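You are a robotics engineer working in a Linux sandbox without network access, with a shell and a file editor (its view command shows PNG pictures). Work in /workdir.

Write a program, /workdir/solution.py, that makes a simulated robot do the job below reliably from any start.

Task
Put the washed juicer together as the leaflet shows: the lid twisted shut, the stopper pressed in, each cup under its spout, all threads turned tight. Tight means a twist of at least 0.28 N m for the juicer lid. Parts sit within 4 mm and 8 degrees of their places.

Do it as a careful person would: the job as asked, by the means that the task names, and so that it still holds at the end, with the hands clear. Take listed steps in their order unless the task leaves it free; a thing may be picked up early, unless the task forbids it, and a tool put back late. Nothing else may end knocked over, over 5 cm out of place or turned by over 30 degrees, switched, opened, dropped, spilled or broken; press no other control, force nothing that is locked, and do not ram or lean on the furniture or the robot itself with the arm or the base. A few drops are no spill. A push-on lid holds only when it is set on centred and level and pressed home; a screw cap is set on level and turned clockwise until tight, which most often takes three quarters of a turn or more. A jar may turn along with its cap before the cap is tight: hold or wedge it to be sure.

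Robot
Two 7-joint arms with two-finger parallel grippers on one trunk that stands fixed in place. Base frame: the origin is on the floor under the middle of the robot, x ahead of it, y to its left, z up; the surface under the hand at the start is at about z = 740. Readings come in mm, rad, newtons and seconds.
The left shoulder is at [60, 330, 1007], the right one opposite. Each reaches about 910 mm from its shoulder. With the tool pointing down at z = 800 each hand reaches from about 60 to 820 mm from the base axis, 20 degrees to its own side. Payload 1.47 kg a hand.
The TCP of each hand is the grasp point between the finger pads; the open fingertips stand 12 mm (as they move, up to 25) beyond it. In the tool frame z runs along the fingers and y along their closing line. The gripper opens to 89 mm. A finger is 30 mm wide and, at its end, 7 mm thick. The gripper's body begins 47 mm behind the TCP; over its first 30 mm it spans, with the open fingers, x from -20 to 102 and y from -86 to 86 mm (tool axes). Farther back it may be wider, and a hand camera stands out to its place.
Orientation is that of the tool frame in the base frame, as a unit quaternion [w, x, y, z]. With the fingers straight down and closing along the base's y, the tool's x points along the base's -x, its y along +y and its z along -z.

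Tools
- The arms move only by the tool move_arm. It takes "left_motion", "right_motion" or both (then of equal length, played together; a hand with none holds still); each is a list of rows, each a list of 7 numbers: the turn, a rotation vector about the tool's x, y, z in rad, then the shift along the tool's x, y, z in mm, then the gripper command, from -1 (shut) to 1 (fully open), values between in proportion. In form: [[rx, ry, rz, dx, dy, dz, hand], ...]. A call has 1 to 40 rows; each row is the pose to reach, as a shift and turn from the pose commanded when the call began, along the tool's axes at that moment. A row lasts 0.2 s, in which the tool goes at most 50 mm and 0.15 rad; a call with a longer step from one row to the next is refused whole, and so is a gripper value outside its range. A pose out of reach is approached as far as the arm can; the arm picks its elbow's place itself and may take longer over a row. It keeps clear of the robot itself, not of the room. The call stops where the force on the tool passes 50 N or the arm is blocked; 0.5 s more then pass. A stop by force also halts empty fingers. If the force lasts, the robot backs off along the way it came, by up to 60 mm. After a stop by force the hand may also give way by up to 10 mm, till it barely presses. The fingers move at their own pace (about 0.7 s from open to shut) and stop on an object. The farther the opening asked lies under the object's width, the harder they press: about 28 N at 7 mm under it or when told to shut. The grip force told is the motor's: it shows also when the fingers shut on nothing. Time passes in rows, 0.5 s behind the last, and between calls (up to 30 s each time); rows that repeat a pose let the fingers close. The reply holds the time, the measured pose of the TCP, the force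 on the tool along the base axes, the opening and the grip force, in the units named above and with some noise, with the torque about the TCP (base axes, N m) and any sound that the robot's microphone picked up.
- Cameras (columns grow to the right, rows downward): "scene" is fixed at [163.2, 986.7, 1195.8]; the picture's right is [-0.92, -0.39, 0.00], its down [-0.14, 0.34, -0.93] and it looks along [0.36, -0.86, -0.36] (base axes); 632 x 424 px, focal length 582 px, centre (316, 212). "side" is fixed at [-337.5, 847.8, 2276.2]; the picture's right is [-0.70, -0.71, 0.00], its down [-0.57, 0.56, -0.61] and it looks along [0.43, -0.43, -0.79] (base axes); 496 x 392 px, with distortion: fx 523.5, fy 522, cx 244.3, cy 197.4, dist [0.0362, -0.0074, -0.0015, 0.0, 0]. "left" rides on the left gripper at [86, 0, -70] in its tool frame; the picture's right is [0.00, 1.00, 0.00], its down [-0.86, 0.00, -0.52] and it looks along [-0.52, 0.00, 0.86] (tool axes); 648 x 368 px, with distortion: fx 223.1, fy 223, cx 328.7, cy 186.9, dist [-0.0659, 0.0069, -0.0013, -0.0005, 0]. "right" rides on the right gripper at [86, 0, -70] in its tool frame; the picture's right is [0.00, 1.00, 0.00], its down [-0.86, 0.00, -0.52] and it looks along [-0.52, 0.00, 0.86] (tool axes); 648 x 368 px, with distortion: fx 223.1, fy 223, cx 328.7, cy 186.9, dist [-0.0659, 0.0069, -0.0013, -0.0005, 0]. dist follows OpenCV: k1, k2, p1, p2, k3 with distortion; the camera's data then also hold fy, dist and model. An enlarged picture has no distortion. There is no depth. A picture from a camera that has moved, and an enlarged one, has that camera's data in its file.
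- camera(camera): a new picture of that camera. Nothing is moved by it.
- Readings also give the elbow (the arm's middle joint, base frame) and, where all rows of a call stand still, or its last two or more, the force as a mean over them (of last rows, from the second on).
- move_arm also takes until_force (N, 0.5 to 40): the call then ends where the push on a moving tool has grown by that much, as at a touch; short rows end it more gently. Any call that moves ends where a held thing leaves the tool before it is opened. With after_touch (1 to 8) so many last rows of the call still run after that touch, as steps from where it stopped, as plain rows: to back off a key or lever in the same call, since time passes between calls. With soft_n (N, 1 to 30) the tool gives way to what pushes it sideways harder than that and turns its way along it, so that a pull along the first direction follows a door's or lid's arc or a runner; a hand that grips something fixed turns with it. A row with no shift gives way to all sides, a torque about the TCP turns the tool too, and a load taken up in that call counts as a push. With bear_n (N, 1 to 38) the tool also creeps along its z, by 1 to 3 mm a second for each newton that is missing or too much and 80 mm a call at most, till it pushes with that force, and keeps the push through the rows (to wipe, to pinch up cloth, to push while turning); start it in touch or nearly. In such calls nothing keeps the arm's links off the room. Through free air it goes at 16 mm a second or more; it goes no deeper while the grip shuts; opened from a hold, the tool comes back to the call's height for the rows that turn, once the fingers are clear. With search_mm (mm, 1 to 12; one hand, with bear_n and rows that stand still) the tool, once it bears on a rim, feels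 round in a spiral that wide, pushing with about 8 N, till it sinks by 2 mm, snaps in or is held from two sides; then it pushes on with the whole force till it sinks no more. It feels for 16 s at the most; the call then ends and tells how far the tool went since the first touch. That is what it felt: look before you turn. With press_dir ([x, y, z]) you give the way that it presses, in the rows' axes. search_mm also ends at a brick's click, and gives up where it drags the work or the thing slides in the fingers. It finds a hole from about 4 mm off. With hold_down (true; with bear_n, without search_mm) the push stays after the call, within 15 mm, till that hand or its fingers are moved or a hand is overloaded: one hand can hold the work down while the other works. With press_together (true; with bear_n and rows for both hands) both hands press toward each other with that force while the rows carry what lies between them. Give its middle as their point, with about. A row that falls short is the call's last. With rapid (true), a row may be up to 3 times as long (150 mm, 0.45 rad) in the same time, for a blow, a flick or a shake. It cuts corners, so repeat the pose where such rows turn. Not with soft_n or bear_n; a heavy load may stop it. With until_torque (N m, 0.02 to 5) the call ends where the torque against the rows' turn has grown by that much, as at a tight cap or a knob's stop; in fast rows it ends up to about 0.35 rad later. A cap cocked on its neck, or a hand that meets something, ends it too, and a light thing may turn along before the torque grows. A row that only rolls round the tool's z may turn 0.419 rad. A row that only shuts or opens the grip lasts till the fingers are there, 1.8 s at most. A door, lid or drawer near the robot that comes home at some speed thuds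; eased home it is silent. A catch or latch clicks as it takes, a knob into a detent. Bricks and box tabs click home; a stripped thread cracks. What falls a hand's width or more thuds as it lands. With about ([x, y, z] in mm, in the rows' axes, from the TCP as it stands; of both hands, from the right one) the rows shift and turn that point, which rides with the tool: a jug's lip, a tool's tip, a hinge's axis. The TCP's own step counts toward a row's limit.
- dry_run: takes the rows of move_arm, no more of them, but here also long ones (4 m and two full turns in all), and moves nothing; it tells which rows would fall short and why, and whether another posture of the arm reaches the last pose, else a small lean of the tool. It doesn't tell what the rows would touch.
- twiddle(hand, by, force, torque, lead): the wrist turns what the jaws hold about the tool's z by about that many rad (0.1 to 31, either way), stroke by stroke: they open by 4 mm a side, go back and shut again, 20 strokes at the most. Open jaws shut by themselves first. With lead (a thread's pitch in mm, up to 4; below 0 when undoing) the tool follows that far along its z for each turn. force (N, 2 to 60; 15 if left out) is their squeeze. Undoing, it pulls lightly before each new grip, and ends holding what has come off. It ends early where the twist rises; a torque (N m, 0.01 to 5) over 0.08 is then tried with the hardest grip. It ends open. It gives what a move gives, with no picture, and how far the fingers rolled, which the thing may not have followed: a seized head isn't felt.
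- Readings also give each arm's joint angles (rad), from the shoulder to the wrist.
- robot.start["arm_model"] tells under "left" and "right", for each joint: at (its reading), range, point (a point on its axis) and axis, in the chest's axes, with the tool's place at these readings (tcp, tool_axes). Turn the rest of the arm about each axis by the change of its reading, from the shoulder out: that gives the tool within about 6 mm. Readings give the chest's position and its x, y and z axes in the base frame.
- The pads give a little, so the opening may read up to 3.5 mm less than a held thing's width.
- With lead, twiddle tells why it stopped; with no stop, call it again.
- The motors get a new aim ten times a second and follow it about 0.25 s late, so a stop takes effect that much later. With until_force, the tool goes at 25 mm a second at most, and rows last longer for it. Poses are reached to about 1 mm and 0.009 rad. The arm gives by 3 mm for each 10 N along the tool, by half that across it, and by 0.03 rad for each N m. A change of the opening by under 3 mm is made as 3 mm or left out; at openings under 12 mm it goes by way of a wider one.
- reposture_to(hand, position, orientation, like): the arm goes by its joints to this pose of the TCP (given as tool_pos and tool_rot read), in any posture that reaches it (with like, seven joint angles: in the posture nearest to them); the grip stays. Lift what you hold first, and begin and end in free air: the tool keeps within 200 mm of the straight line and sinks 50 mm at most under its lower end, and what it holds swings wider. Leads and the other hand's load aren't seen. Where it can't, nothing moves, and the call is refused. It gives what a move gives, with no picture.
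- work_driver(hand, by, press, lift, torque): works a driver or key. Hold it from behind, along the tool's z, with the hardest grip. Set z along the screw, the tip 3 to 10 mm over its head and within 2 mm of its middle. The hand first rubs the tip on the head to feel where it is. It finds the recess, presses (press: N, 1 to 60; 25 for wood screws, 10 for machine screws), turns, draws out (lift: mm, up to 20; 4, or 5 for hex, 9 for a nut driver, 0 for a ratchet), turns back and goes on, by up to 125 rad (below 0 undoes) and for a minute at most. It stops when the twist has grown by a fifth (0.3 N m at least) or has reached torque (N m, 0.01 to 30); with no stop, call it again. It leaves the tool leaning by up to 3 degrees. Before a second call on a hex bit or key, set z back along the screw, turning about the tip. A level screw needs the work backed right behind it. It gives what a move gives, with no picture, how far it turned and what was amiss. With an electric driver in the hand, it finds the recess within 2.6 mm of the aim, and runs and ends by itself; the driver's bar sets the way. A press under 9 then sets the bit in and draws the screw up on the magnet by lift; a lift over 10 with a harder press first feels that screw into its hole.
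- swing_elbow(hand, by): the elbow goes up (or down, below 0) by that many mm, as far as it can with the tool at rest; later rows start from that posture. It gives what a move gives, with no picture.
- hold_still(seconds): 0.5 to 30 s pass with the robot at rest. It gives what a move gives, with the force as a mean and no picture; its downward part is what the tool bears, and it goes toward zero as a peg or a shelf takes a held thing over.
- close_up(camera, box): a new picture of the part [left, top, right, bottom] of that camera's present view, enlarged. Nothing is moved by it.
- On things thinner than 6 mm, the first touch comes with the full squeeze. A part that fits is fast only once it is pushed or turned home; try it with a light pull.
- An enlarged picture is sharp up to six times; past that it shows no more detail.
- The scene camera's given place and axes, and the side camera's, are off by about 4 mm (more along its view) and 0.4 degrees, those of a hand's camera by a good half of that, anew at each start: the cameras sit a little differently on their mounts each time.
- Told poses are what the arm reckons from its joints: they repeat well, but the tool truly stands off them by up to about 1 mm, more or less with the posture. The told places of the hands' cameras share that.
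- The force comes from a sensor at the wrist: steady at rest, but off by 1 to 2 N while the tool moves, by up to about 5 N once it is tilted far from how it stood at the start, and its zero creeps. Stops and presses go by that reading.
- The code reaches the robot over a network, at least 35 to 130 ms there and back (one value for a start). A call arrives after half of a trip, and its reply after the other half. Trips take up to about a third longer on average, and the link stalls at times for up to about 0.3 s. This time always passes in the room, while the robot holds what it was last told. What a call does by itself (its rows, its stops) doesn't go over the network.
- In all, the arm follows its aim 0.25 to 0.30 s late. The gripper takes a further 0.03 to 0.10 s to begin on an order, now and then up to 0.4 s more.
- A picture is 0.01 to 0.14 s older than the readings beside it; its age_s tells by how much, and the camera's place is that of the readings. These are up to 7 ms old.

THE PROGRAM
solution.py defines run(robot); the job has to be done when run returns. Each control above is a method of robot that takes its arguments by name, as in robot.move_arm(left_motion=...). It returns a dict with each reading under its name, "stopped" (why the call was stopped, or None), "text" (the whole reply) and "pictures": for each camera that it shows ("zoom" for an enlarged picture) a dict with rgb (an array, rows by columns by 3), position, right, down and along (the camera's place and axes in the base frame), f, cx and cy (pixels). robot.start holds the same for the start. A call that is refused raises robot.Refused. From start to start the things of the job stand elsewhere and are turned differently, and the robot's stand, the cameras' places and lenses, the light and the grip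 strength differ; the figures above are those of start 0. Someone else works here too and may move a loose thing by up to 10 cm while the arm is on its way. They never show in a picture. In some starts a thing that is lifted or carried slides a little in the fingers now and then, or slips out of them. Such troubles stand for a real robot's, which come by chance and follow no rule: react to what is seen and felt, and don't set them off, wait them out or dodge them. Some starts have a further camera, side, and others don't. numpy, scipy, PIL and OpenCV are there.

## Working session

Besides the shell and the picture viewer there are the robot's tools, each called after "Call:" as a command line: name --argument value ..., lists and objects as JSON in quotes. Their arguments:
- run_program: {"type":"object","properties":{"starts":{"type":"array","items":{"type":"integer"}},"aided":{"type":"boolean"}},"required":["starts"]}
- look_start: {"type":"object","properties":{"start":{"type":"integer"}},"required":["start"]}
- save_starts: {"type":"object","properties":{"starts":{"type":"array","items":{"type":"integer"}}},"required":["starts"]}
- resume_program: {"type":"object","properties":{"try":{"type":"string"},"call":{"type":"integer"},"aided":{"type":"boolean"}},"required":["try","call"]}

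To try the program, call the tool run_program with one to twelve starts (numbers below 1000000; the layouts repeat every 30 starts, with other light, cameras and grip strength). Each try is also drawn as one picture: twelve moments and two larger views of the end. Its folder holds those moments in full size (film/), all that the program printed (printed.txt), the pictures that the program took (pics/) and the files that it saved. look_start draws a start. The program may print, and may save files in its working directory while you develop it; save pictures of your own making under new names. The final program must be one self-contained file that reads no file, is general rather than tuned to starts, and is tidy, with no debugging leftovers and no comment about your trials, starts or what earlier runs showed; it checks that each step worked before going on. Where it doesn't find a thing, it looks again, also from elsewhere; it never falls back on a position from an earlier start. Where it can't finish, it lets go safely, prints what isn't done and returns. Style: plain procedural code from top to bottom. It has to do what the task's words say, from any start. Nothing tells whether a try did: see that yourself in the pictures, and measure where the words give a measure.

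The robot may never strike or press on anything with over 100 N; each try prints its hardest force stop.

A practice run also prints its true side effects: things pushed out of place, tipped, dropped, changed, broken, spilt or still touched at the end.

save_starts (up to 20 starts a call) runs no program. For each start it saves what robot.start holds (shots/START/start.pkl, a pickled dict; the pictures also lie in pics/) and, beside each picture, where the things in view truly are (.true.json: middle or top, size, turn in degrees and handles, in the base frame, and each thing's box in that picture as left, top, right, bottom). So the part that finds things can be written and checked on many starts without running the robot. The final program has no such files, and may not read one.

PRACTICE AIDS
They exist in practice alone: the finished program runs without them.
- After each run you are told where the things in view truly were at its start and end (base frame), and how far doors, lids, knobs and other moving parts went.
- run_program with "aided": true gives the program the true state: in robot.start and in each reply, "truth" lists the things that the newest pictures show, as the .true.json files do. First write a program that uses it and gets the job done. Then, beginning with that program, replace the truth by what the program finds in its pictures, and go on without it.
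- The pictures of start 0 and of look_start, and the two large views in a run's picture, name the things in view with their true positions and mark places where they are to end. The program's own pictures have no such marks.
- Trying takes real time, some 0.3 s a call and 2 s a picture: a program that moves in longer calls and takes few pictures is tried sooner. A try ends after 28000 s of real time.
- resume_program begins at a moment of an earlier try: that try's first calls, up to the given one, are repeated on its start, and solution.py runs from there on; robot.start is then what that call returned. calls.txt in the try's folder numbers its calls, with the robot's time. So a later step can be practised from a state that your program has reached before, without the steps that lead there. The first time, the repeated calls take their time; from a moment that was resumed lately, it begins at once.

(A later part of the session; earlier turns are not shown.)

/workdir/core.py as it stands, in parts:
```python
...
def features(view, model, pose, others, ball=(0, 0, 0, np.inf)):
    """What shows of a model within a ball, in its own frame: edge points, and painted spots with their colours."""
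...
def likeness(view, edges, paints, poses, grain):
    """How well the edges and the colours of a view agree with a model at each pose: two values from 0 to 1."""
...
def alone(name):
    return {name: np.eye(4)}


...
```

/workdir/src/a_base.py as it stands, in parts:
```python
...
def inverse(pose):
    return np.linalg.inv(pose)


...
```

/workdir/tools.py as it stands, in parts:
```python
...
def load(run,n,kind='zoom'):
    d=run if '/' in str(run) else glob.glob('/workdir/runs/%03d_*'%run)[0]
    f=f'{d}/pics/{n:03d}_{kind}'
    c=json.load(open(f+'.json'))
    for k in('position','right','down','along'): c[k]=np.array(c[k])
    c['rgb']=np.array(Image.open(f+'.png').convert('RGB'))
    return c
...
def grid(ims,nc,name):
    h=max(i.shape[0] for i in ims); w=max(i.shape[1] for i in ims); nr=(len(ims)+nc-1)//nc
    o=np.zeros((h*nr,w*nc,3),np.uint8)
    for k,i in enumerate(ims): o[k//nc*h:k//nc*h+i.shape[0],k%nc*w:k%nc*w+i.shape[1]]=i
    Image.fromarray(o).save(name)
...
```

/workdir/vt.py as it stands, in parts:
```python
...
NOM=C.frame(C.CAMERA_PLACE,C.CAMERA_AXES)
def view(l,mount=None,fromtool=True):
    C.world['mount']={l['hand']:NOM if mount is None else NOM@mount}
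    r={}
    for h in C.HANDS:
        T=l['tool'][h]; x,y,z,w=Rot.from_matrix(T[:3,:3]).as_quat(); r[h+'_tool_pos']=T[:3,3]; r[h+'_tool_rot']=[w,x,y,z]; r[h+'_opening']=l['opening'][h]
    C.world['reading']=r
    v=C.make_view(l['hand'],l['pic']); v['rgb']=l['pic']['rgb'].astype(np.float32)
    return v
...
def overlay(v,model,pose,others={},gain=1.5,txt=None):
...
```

```bash
cd /workdir; cut -c1-260 runs/015_start0/dev.txt; cut -c1-260 runs/015_start9/dev.txt | head -70
```

```text
[25] #0 calibrate motor mark 0.80 chg [-1.2  0.1 -2.7  0.   0.  -0.4] err [-1.2  3.2 -2.7] yaw -0.0 lean 0.0
[37] #1 calibrate motor mark 0.77 chg [ 2.2  1.9  3.7  0.   0.  -0.6] err [2.5 2.  4. ] yaw -0.5 lean 0.0
[37] ===== black cup t=72
[37] plan left heading 105 tilt 15 turn 195 cost 13.4
[40] #2 sight black cup mark 0.87 chg [ 0.4 -2.2  0.   0.   0.   0. ] err [-0.3  0.8  0. ] yaw 0.0 lean 0.0
[43] #3 take black cup mark 0.76 chg [ 0.7 -0.   0.6  0.   0.   0. ] err [0.4 0.8 0.7] yaw 0.0 lean 0.0
[47] feel_way<take<fit_part left {'until_force': 6} tcp 830.5 F [ 0.3  0.1 -0.3] Tz 0.00 op 72.0 
[52] #4 check_load black cup mark 0.77 chg [ 0.5  0.4  0.1  0.1 -0.5  0. ] err [0.9 0.6 1.1] yaw 0.2 lean 0.5
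[52] #5 check_load black cup mark 0.77 chg [ 0.6  0.4  0.   0.1 -0.5  0. ] err [0.9 0.6 1.2] yaw 0.2 lean 0.5
[53] #6 find_stack motor mark 0.88 chg [ 0.1 -0.1  0.   0.   0.   0.3] err [ 0.3 -0.4  0. ] yaw -0.2 lean 0.0
[54] #7 find_stack motor mark 0.94 chg [-0.4  0.1  0.   0.   0.   0. ] err [-0.  -0.3  0. ] yaw -0.2 lean 0.0
[56] feel_way<insert<fit_part left {'until_force': 6} foot 763.3 F [ 0.2 -0.3  0. ] Tz -0.02 op 58.1 
[57] #8 check_load black cup mark 0.70 chg [-0.   0.1  0.   0.  -0.   0. ] err [0.3 0.1 1.3] yaw -0.1 lean 0.2
[57] #9 check_load black cup mark 0.69 chg [-0.8 -0.1  2.9  0.2  3.   0. ] err [ 1.3 -1.5 -1.6] yaw -0.1 lean 3.2
[61] load_on<insert<fit_part left foot 759.4 F [ 0.1 -0.1 -0.1] Tz -0.02
[62] feel_way<insert<fit_part left {'until_force': 3} foot 751.1 F [ 0.5 -0.4  1. ] Tz -0.03 op 58.1 stopped in row 8 (left hand): the force on the tool changed by as much as was asked; the commanded pose now lies on the row's line, as far along as th
[63] load_on<unload<insert left foot 751.1 F [ 0.3 -0.3  0.7] Tz -0.02
[65] feel_way<let_go<fit_part left {'until_force': 10} tcp 889.4 F [-0.1 -0.3  0.7] Tz -0.01 op 70.1 
[68] #10 find_stack motor mark 0.72 chg [0.2 0.  0.  0.  0.  0.3] err [ 0.2 -0.3  0. ] yaw 0.1 lean 0.0
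[69] #11 find_stack motor mark 0.84 chg [-0.9 -0.4  0.   0.   0.   0. ] err [-0.6 -0.6  0. ] yaw 0.2 lean 0.0
[69] #12 check_seat black cup mark 0.83 chg [-0.9 -0.3  0.8 -0.1 -0.4  0. ] err [0.2 0.2 0.9] yaw 0.3 lean 0.4
[69] ===== white cup t=119
[69] plan right heading 105 tilt 15 turn 330 cost 11.9
[72] #13 sight white cup mark 0.82 chg [ 0.2 -0.5 -0.3  0.   0.   0. ] err [ 0.9 -0.2 -0.2] yaw 0.0 lean 0.0
[75] #14 take white cup mark 0.81 chg [-0.5  0.2 -0.8  0.   0.   0. ] err [ 0.4  0.1 -1. ] yaw 0.0 lean 0.0
[77] feel_way<take<fit_part right {'until_force': 6} tcp 829.2 F [-0.3 -0.1 -0.4] Tz 0.00 op 72.0 
[82] #15 check_load white cup mark 0.78 chg [ 1.7  0.4 -0.2  0.  -0.3  0. ] err [ 0.4  0.8 -0.2] yaw 0.2 lean 0.4
[82] #16 check_load white cup mark 0.78 chg [ 2.1  0.5 -0.8  0.  -0.4  0. ] err [0.4 1.  0.6] yaw 0.2 lean 0.5
[83] #17 find_stack motor mark 0.81 chg [ 1.6  1.1  0.   0.   0.  -0.8] err [1.  0.3 0. ] yaw -0.7 lean 0.0
[84] #18 find_stack motor mark 0.89 chg [ 0.1 -0.2  0.   0.   0.   0. ] err [1.1 0.1 0. ] yaw -0.7 lean 0.0
[86] feel_way<insert<fit_part right {'until_force': 6} foot 764.2 F [-0.1 -0.1 -0.9] Tz 0.01 op 58.1 
[87] #19 check_load white cup mark 0.82 chg [ 0.3  0.  -0.3  0.   0.1  0. ] err [0.8 0.6 0.5] yaw 0.3 lean 0.5
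[87] #20 check_load white cup mark 0.82 chg [ 0.5  0.  -0.8  0.  -0.1  0. ] err [0.8 0.6 1.1] yaw 0.3 lean 0.3
[91] load_on<insert<fit_part right foot 759.3 F [-0.2 -0.2 -1.1] Tz 0.00
[92] feel_way<insert<fit_part right {'until_force': 3} foot 750.3 F [-0.3 -0.4 -0.2] Tz 0.00 op 58.1 stopped in row 9 (right hand): the force on the tool changed by as much as was asked; the commanded pose now lies on the row's line, as far along as t
[93] load_on<unload<insert right foot 750.3 F [-0.3 -0.3 -0.2] Tz 0.00
[95] feel_way<let_go<fit_part right {'until_force': 10} tcp 888.9 F [-0.7 -0.4 -0.7] Tz -0.01 op 70.1 
[98] #21 find_stack motor mark 0.71 chg [-0.2 -0.1  0.   0.   0.  -0.1] err [0.9 0.  0. ] yaw -0.7 lean 0.0
[99] #22 find_stack motor mark 0.57 chg [-0.1  0.2  0.   0.   0.   0. ] err [0.8 0.2 0. ] yaw -0.7 lean 0.0
[99] #23 check_seat white cup mark 0.74 chg [ 1.3  0.3 -0.  -0.2  0.  -0. ] err [ 0.9  0.6 -0. ] yaw 0.3 lean 0.2
[99] ===== bowl t=163
[99] plan left heading -0 tilt 0 turn 0 cost 0.1
[103] #24 sight bowl mark 0.61 chg [ 0.6 -3.6  1.1  0.   0.  -0.1] err [-0.1  0.7  1.1] yaw -0.1 lean 0.0
[107] #25 take bowl mark 0.56 chg [ 0.2 -0.  -0.7  0.   0.   0.4] err [0.1 0.7 0.4] yaw 0.2 lean 0.0
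[111] feel_way<take<fit_part left {'until_force': 6} tcp 810.7 F [ 0.2 -0.2  0.3] Tz -0.01 op 19.9 
[116] #26 check_load bowl mark 0.54 chg [ 0.9 -0.7 -0.4 -0.  -0.4  0.1] err [ 1.2 -0.1  0.9] yaw 0.6 lean 0.3
[116] #27 check_load bowl mark 0.53 chg [ 1.1 -0.7 -0.4 -0.  -0.4  0.3] err [ 1.2 -0.1  1. ] yaw 0.5 lean 0.3
[117] #28 find_stack motor mark 0.75 chg [-1.  -0.5  0.   0.   0.   0.7] err [-0.3 -0.1  0. ] yaw -0.0 lean 0.0
[118] #29 find_stack motor mark 0.76 chg [ 0.6 -0.1  0.   0.   0.  -0. ] err [ 0.3 -0.3  0. ] yaw -0.1 lean 0.0
[120] #30 check_load bowl mark 0.56 chg [-0.2 -0.2 -0.1  0.   0.2 -0.3] err [0.9 0.7 1.9] yaw 0.6 lean 0.2
[120] #31 check_load bowl mark 0.56 chg [ 0.6 -0.6 -1.4  0.5  0.2  0.2] err [1.3 1.4 2.7] yaw 0.1 lean 0.5
[124] load_on<insert<fit_part left foot 913.9 F [ 0.1 -0.1 -2. ] Tz -0.01
[125] feel_way<insert<fit_part left {'until_force': 3} foot 865.8 F [-0.1  0.  -2. ] Tz -0.01 op 4.3 stopped in row 35 (left hand): the force on the tool changed by as much as was asked; the commanded pose now lies on the row's line, as far along as t
[126] load_on<unload<insert left foot 866.0 F [-0.  -0.1 -1.8] Tz -0.01
[128] feel_way<let_go<fit_part left {'until_force': 10} tcp 970.3 F [ 0.5 -0.2  0. ] Tz -0.02 op 18.0 
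[130] #32 find_stack motor mark 0.53 chg [-2.4  1.9  0.   0.   0.   0.4] err [-1.8  1.8  0. ] yaw 0.3 lean 0.0
[131] #33 find_stack motor mark 0.36 chg [-0.3  0.2  0.   0.   0.   0. ] err [-2.1  2.1  0. ] yaw 0.3 lean 0.0
[131] #34 check_seat bowl mark 0.69 chg [ 0.6 -0.8 -0.5 -0.   0.3 -0.2] err [-0.1  1.9 -0.5] yaw 0.3 lean 0.3
[131] ===== seal t=210
[131] plan right heading 0 tilt 0 turn 45 cost 0.4
[135] #35 sight seal mark 0.81 chg [ 0.  -2.6 -0.3  0.   0.   0. ] err [ 0.9  0.4 -0.3] yaw 0.0 lean 0.0
[138] #36 take seal mark 0.52 chg [-0.2 -0.2 -0.2  0.   0.   0. ] err [ 0.7  0.2 -0.5] yaw 0.0 lean 0.0
[142] feel_way<take<fit_part right {'until_force': 6} tcp 769.3 F [-0.3 -0.4 -0.2] Tz 0.01 op 43.9 
[147] #37 check_load seal mark 0.34 chg [ 0.1  0.   0.1 -0.  -0.  -0. ] err [ 0.6  1.1 -0.8] yaw -0.6 lean 0.3
[147] #38 check_load seal mark 0.37 chg [-0.8  0.2  1.3 -0.  -1.1 -0. ] err [-0.3  0.2 -2. ] yaw -0.6 lean 1.3
[148] #39 find_stack motor mark 0.44 chg [ 1.3 -1.   0.   0.   0.  -0.7] err [-0.6  0.7  0. ] yaw -0.3 lean 0.0
[149] #40 find_stack motor mark 0.46 chg [0.  0.3 0.  0.  0.  0. ] err [-0.5  1.   0. ] yaw -0.3 lean 0.0
[151] feel_way<insert<fit_part right {'until_force': 6} foot 920.0 F [-0.4 -0.3 -0.4] Tz 0.01 op 28.1 
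[152] #41 check_load seal mark 0.39 chg [ 0.1 -0.1  0.   0.  -0.1  0. ] err [-0.1 -0.1 -1. ] yaw -0.5 lean 0.2
[152] #42 check_load seal mark 0.42 chg [-1.   0.1  1.6 -0.  -1.2 -0. ] err [-1.1 -1.2 -2.6] yaw -0.5 lean 0.9
[156] load_on<insert<fit_part right foot 915.4 F [-0.3 -0.4 -0.5] Tz 0.01
[157] feel_way<insert<fit_part right {'until_force': 3} foot 905.7 F [-0.2 -0.7 -0.7] Tz 0.02 op 28.1 stopped in row 9 (right hand): the force on the tool changed by as much as was asked; the commanded pose now lies on the row's line, as far along as t
[158] bear<insert<fit_part right {'bear_n': 25, 'search_mm': 4} foot 875.9 F [ 1.2 -2.9  6.6] Tz -0.01 op 30.5 the right tool went since the first touch: [0.1, -0.4, -0.3]
[159] bear<insert<fit_part right {'bear_n': 25} foot 875.9 F [ -5.3 -11.3  24.8] Tz 0.02 op 30.5 
[160] load_on<unload<insert right foot 875.9 F [ -5.3 -11.4  25. ] Tz 0.01
[162] load_on<unload<insert right foot 876.0 F [ 2.5 -1.2 12.1] Tz -0.01
[164] load_on<unload<insert right foot 876.0 F [ 2.7 -0.2  7. ] Tz -0.02
[166] load_on<unload<insert right foot 875.9 F [3.3 0.9 3. ] Tz -0.03
[168] load_on<unload<insert right foot 875.9 F [2.7 0.4 2.1] Tz -0.02
[171] feel_way<let_go<fit_part right {'until_force': 10} tcp 923.1 F [-0.2  0.2 -0.8] Tz 0.01 op 40.8 
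[174] #43 find_stack motor mark 0.37 chg [-0.2 -0.9  0.   0.   0.  -0. ] err [-0.9  0.2  0. ] yaw -0.3 lean 0.0
[174] #44 find_stack motor mark 0.36 chg [-0.2 -1.   0.   0.   0.  -0. ] err [-0.9  0.   0. ] yaw -0.4 lean 0.0
[174] ===== seal t=280
[174] plan left heading -45 tilt 0 turn 69 cost 3.9
[178] #45 sight seal mark 0.86 chg [-0.3  0.2  0.1  0.   0.   0. ] err [0.1 1.  0.1] yaw 0.8 lean 0.0
[182] #46 take seal mark 0.52 chg [ 0.  -0.   0.1  0.   0.   0. ] err [0.1 1.  0.2] yaw 0.8 lean 0.0
[186] feel_way<take<fit_part left {'until_force': 6} tcp 902.5 F [-0.2 -0.4  0. ] Tz -0.01 op 43.9 
[190] #47 check_load seal mark 0.53 chg [ 0.6 -0.1  0.1  0.  -0.3  0. ] err [0.7 0.5 0.4] yaw 1.4 lean 0.4
[190] #48 check_load seal mark 0.55 chg [ 0.9 -0.1  0.3  0.  -2.1  0. ] err [0.3 0.6 0.2] yaw 1.4 lean 2.1
[191] #49 find_stack motor mark 0.55 chg [0.2 0.1 0.  0.  0.  0.9] err [-0.4  1.1  0. ] yaw 0.6 lean 0.0
[192] #50 find_stack motor mark 0.61 chg [-0.1 -0.2  0.   0.   0.   0. ] err [-0.5  0.9  0. ] yaw 0.6 lean 0.0
[194] feel_way<insert<fit_part left {'until_force': 6} foot 919.4 F [0.2 0.1 0.1] Tz -0.02 op 31.7 
[195] #51 check_load seal mark 0.55 chg [ 0.1  0.1  0.1 -0.  -0.2  0. ] err [0.7 0.8 0.4] yaw 1.2 lean 0.2
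[195] #52 check_load seal mark 0.56 chg [ 0.5  0.1  0.8  0.  -3.3  0. ] err [-0.1  1.1 -0.4] yaw 1.2 lean 2.9
[199] load_on<insert<fit_part left foot 915.6 F [ 0.1 -0.1  0. ] Tz -0.01
[200] feel_way<insert<fit_part left {'until_force': 3} foot 877.3 F [0.1 0.2 0.5] Tz -0.01 op 31.7 stopped in row 28 (left hand): the force on the tool changed by as much as was asked; the commanded pose now lies on the row's line, as far along as t
[201] bear<insert<fit_part left {'bear_n': 25} foot 876.8 F [-8.3  4.3 25. ] Tz 0.00 op 31.7 
[202] load_on<unload<insert left foot 876.8 F [-8.2  4.3 25. ] Tz 0.00
[204] load_on<unload<insert left foot 876.9 F [ 2.3 -1.9  9.6] Tz -0.01
[206] load_on<unload<insert left foot 876.8 F [ 1.5 -1.4  4.2] Tz -0.01
[208] load_on<unload<insert left foot 876.8 F [ 1.7 -0.7  2.8] Tz 0.00
[210] load_on<unload<insert left foot 877.0 F [ 0.4 -1.4  2.6] Tz -0.03
[213] feel_way<let_go<fit_part left {'until_force': 10} tcp 924.2 F [ 0.  -0.4  0. ] Tz -0.01 op 41.5 
[216] #53 find_stack motor mark 0.57 chg [ 0.3  0.4  0.   0.   0.  -0.2] err [-0.2  1.3  0. ] yaw 0.4 lean 0.0
[217] #54 find_stack motor mark 0.36 chg [ 0.3 -0.5  0.   0.   0.  -0. ] err [0.  0.8 0. ] yaw 0.4 lean 0.0
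[217] #55 check_seat seal mark 0.73 chg [-0.6 -0.  -0.5 -0.  -0.1  0. ] err [ 0.6  0.7 -0.5] yaw 1.2 lean 0.1
[217] ===== stopper t=334
[217] plan right heading 30 tilt 0 turn 15 cost 2.7
[221] #56 sight stopper mark 0.81 chg [ 0.  -2.  -0.4  0.   0.   0. ] err [ 0.9 -0.  -0.4] yaw 0.0 lean 0.0
[224] #57 take stopper mark 0.51 chg [-0.2 -0.1 -0.1  0.   0.   0. ] err [ 0.7 -0.1 -0.5] yaw 0.0 lean 0.0
[228] feel_way<take<fit_part right {'until_force': 6} tcp 779.0 F [-0.1  0.2 -0.4] Tz 0.01 op 34.1 
[237] feel_way<hold_bowl<fit_part left {'until_force': 3} tcp 955.5 F [-0.3  0.1  0.9] Tz -0.01 op 0.0 stopped in row 11 (left hand): the force on the tool changed by as much as was asked; the commanded pose now lies on the row's line, as far along as t
[238] bear<hold_bowl<fit_part left {'bear_n': 16, 'hold_down': True} tcp 955.3 F [-3.8  1.6 15.8] Tz -0.01 op 0.0 
[241] #58 check_load stopper mark 0.00 chg [ 0.  0. -0. -0.  0.  0.] err [ 0.5 -0.1 -0.6] yaw 0.4 lean 0.2
[241] #59 check_load stopper mark 0.18 chg [ 0.7  0.3  1.5 -0.   0.2 -0. ] err [ 1.3  0.2 -2.1] yaw 0.4 lean 0.3
[241] end ['black cup', 'white cup', 'bowl', 'seal'] table 740.0310898282725
[25] #0 calibrate motor mark 0.75 chg [ 1.4  5.8 -1.3  0.   0.   0.1] err [ 0.3  0.7 -1.3] yaw -179.9 lean 0.0
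[37] #1 calibrate motor mark 0.72 chg [ 1.6 -0.9 -0.7  0.   0.  -0.5] err [-2.1  0.4 -0.1] yaw 179.6 lean 0.0
[37] ===== black cup t=74
[37] plan left heading -15 tilt 0 turn 135 cost 1.1
[40] #2 sight black cup mark 0.88 chg [-1.3 -1.1  0.3  0.   0.   0. ] err [ 0.3 -0.6  0.7] yaw 0.0 lean 0.0
[43] #3 take black cup mark 0.85 chg [-0.   0.1 -0.1  0.   0.   0. ] err [ 0.3 -0.5  0.6] yaw 0.0 lean 0.0
[47] feel_way<take<fit_part left {'until_force': 6} tcp 828.0 F [-0.2  0.3  0. ] Tz 0.01 op 72.1 
[53] #4 check_load black cup mark 0.75 chg [ 0.4  0.6 -0.3  0.1 -0.2  0. ] err [ 0.1 -1.   1.1] yaw 0.5 lean 0.3
[53] #5 check_load black cup mark 0.75 chg [ 0.6  0.6 -0.6  0.1 -0.3  0. ] err [ 0.1 -1.1  1.4] yaw 0.5 lean 0.2
[54] #6 find_stack motor mark 0.70 chg [-1.2 -0.8  0.   0.   0.   0.2] err [0.3 2.1 0.4] yaw 179.9 lean 0.0
[55] #7 find_stack motor mark 0.70 chg [-0.5  0.2  0.   0.   0.  -0. ] err [0.7 1.9 0.4] yaw 179.9 lean 0.0
[59] feel_way<insert<fit_part left {'until_force': 6} foot 763.9 F [-0.4  0.3 -0.7] Tz 0.01 op 58.1 
[60] #8 check_load black cup mark 0.81 chg [ 0.2  0.1 -0.4  0.1 -0.2 -0. ] err [-0.2 -1.3  1.3] yaw -0.2 lean 0.4
[60] #9 check_load black cup mark 0.81 chg [ 0.4  0.1 -0.7  0.1 -0.3  0. ] err [-0.2 -1.4  1.6] yaw -0.2 lean 0.5
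[64] load_on<insert<fit_part left foot 758.8 F [-0.3  0.5 -0.6] Tz 0.00
[65] feel_way<insert<fit_part left {'until_force': 3} foot 751.7 F [-0.3  0.4  0.3] Tz 0.01 op 58.1 stopped in row 8 (left hand): the force on the tool changed by as much as was asked; the commanded pose now lies on the row's line, as far along as th
[66] load_on<unload<insert left foot 751.7 F [-0.3  0.5  0.4] Tz 0.01
[68] feel_way<let_go<fit_part left {'until_force': 10} tcp 887.3 F [-0.4  0.4 -0.1] Tz 0.00 op 70.0 
[71] #10 find_stack motor mark 0.63 chg [ 0.5  1.1  0.   0.   0.  -0.4] err [0.2 0.8 0.4] yaw 179.5 lean 0.0
[72] #11 find_stack motor mark 0.55 chg [ 0.2 -0.7  0.   0.   0.  -0. ] err [-0.   1.5  0.4] yaw 179.5 lean 0.0
[72] #12 check_seat black cup mark 0.85 chg [0.7 0.7 1.2 0.  0.2 0. ] err [ 0.6 -0.6  1.6] yaw -0.6 lean 0.2
[72] ===== white cup t=118
[72] plan right heading -15 tilt 0 turn 255 cost 2.1
[76] #13 sight white cup mark 0.82 chg [ 1.8  2.1 -0.   0.   0.   0. ] err [-12.1 -25.6   0.4] yaw 2.0 lean 0.0
[79] #14 take white cup mark -0.01 chg [ 0. -0.  0.  0.  0.  0.] err [-26.1 -55.6   0.4] yaw 4.0 lean 0.0
[89] ===== white cup t=144
[89] plan right heading 0 tilt 0 turn 240 cost 1.0
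[91] #15 sight white cup mark 0.85 chg [ 1.   0.4 -0.4  0.   0.   0. ] err [0.  0.5 0. ] yaw 4.0 lean 0.0
[94] #16 take white cup mark 0.79 chg [0.1 0.1 0.2 0.  0.  0. ] err [0.1 0.6 0.2] yaw 4.0 lean 0.0
[98] feel_way<take<fit_part right {'until_force': 6} tcp 827.4 F [-0.1 -0.4  0.3] Tz 0.01 op 72.1 
[104] #17 check_load white cup mark 0.93 chg [ 0.3 -0.1 -0.4 -0.1 -0.3 -0. ] err [0.2 1.7 0.8] yaw 3.6 lean 0.1
[104] #18 check_load white cup mark 0.93 chg [ 0.6 -0.1 -0.7 -0.1 -0.4 -0. ] err [0.3 1.8 1.1] yaw 3.6 lean 0.1
[105] #19 find_stack motor mark 0.69 chg [ 0.8  0.2  0.   0.   0.  -0.1] err [-0.9  1.3  0.4] yaw 179.4 lean 0.0
[106] #20 find_stack motor mark 0.65 chg [-0.1  0.5  0.   0.   0.   0. ] err [-0.8  0.8  0.4] yaw 179.4 lean 0.0
[109] feel_way<insert<fit_part right {'until_force': 6} foot 764.5 F [ 0.  -0.3 -0.3] Tz 0.02 op 56.8 
[110] #21 check_load white cup mark 0.91 chg [ 0.2 -0.  -0.2 -0.   0.  -0. ] err [-0.7  1.7  0.7] yaw 3.3 lean 0.1
[110] #22 check_load white cup mark 0.91 chg [ 0.3 -0.  -0.3 -0.  -0.  -0. ] err [-0.6  1.8  0.8] yaw 3.3 lean 0.2
[113] load_on<insert<fit_part right foot 759.5 F [-0.1 -0.3 -0.3] Tz 0.01
[114] feel_way<insert<fit_part right {'until_force': 3} foot 750.8 F [-0.2 -0.4  0.8] Tz 0.01 op 56.8 stopped in row 9 (right hand): the force on the tool changed by as much as was asked; the commanded pose now lies on the row's line, as far along as t
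[115] load_on<unload<insert right foot 750.8 F [-0.1 -0.3  0.5] Tz 0.01
[117] feel_way<let_go<fit_part right {'until_force': 10} tcp 886.4 F [-0.4 -0.5  0.1] Tz 0.01 op 68.7 
[120] #23 find_stack motor mark 0.60 chg [ 0.5 -0.4  0.   0.   0.   0.3] err [-1.3  1.3  0.4] yaw 179.7 lean 0.0
[121] #24 find_stack motor mark 0.54 chg [ 0.8  0.2  0.   0.   0.  -0. ] err [-2.   1.1  0.4] yaw 179.7 lean 0.0
[121] #25 check_seat white cup mark 0.94 chg [ 0.6 -1.6 -0.   0.1  0.2 -0. ] err [-0.1  0.8  0.3] yaw 3.6 lean 0.2
[121] ===== bowl t=187
[121] plan left heading 30 tilt 0 turn 0 cost 7.8
[125] #26 sight bowl mark 0.63 chg [-2.3 -1.4  0.9  0.   0.  -0.1] err [ 0.2 -0.6  1.3] yaw 0.0 lean 0.0
[129] #27 take bowl mark 0.57 chg [ 0.1  0.1 -0.2  0.   0.   0.1] err [ 0.3 -0.6  1. ] yaw 0.1 lean 0.0
[131] feel_way<take<fit_part left {'until_force': 6} tcp 812.0 F [-0.3  0.1  0.2] Tz 0.01 op 20.1 
[136] #28 check_load bowl mark 0.50 chg [ 0.4 -0.4 -0.2  0.5 -0.  -0.9] err [-1.1 -1.   2.8] yaw 0.5 lean 0.7
[136] #29 check_load bowl mark 0.49 chg [ 0.4 -0.4 -0.2  0.5 -0.  -0.8] err [-1.1 -1.1  2.9] yaw 0.5 lean 0.8
[137] #30 find_stack motor mark 0.53 chg [-1.3  2.7  0.   0.   0.  -0.1] err [-0.8 -1.7  0.4] yaw 179.6 lean 0.0
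[138] #31 find_stack motor mark 0.59 chg [0.  0.1 0.  0.  0.  0. ] err [-0.8 -1.8  0.4] yaw 179.6 lean 0.0
[140] #32 check_load bowl mark 0.38 chg [ 1.7 -0.1  2.7  2.1 -0.1 -0. ] err [-2.3 -1.9  4.3] yaw -1.2 lean 1.9
[140] #33 check_load bowl mark 0.51 chg [-0.4 -0.   6.3  0.5 -0.3 -0.6] err [-1.3 -0.2  2.2] yaw -0.6 lean 0.7
[144] load_on<insert<fit_part left foot 916.4 F [-0.3  0.4 -1.9] Tz 0.01
[145] feel_way<insert<fit_part left {'until_force': 3} foot 872.5 F [-0.6  0.4 -1.7] Tz 0.02 op 4.8 stopped in row 33 (left hand): the force on the tool changed by as much as was asked; the commanded pose now lies on the row's line, as far along as t
[146] bear<insert<fit_part left {'bear_n': 8, 'search_mm': 4} foot 868.5 F [-1.1 -1.   7. ] Tz -0.03 op 4.8 the left tool went since the first touch: [-2.4, -2.2, -3.0]
[147] bear<insert<fit_part left {'bear_n': 4} foot 868.9 F [ 1.  -3.1  1.8] Tz -0.02 op 4.8 
[148] bear<insert<fit_part left {'bear_n': 4} foot 869.0 F [ 1.5 -2.5  2. ] Tz 0.09 op 4.8 
[149] bear<insert<fit_part left {'bear_n': 4} foot 869.4 F [ 1.5 -2.3  1.9] Tz 0.06 op 4.8 
[150] load_on<unload<insert left foot 869.4 F [ 1.4 -2.2  1.8] Tz 0.04
[152] load_on<unload<insert left foot 869.4 F [ 0.2 -0.7  0.2] Tz 0.03
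[154] load_on<unload<insert left foot 869.7 F [-0.4  0.3 -1.7] Tz 0.00
[157] #34 check_load bowl mark 0.48 chg [-0.7 -0.1  0.1 -0.5  1.4 -0.2] err [-1.8 -0.8  3.2] yaw -0.1 lean 1.9
[157] #35 check_load bowl mark 0.48 chg [-0.8 -0.1  0.2 -0.6  1.5 -0.3] err [-1.8 -0.8  3.2] yaw -0.0 lean 2.0
[158] #36 find_stack motor mark 0.52 chg [ 0.7 -0.2  0.   0.   0.   0.7] err [-1.5 -1.5  0.4] yaw -179.7 lean 0.0
[159] #37 find_stack motor mark 0.59 chg [-0.  -0.1  0.   0.   0.   0. ] err [-1.5 -1.4  0.4] yaw -179.7 lean 0.0
[161] #38 check_load bowl mark 0.51 chg [-0.1  0.   0.   0.  -0.1 -0.1] err [-0.7 -1.4  1.6] yaw 0.2 lean 0.1
[161] #39 check_load bowl mark 0.51 chg [-0.   0.   0.   0.  -0.1 -0.1] err [-0.7 -1.4  1.6] yaw 0.2 lean 0.1
```

```bash
cd /workdir; cat >> vt.py <<'E'
def runlog(r):
    d=glob.glob('/workdir/runs/*'+r)[0]; D=pickle.load(open(d+'/log.pkl','rb')); return D
def lview(D,i):
    l=D['log'][i]; v=view(l,C.inverse(NOM)@l['mount']); C.world['worktop']=D['worktop']; C.world['table']=D['table']; v['id']=i; return v
E
cat > show.py <<'E'
from vt import *
import sys
ims=[]
for a in sys.argv[1:]:
    if 'start' in a: D=runlog(a); continue
    if a[0]=='v': ims.append(overlay(lview(D,int(a[1:])),C.alone('seal'),np.eye(4),txt=a)); continue
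    f=D['fits'][int(a)]; v=lview(D,f['ids'][-1])
    e,p=C.features(v,f['model'],f['F'],f['others'],*f['a'][1:2]); s,c=C.likeness(v,e,p,f['F'][None],.8)
    ims.append(overlay(v,f['model'],f['F'],f['others'],txt=f"#{a} {f['who']} m{f['mark']:.2f} s{s[0]:.2f} c{c[0]:.2f} n{len(e)}"))
tools.grid(ims,3 if len(ims)>4 else 2,'m.png')
E
python show.py 015_start0 11 22 26 29 33 36 37 40 43 54 57 59
```

```text
(no output)
```

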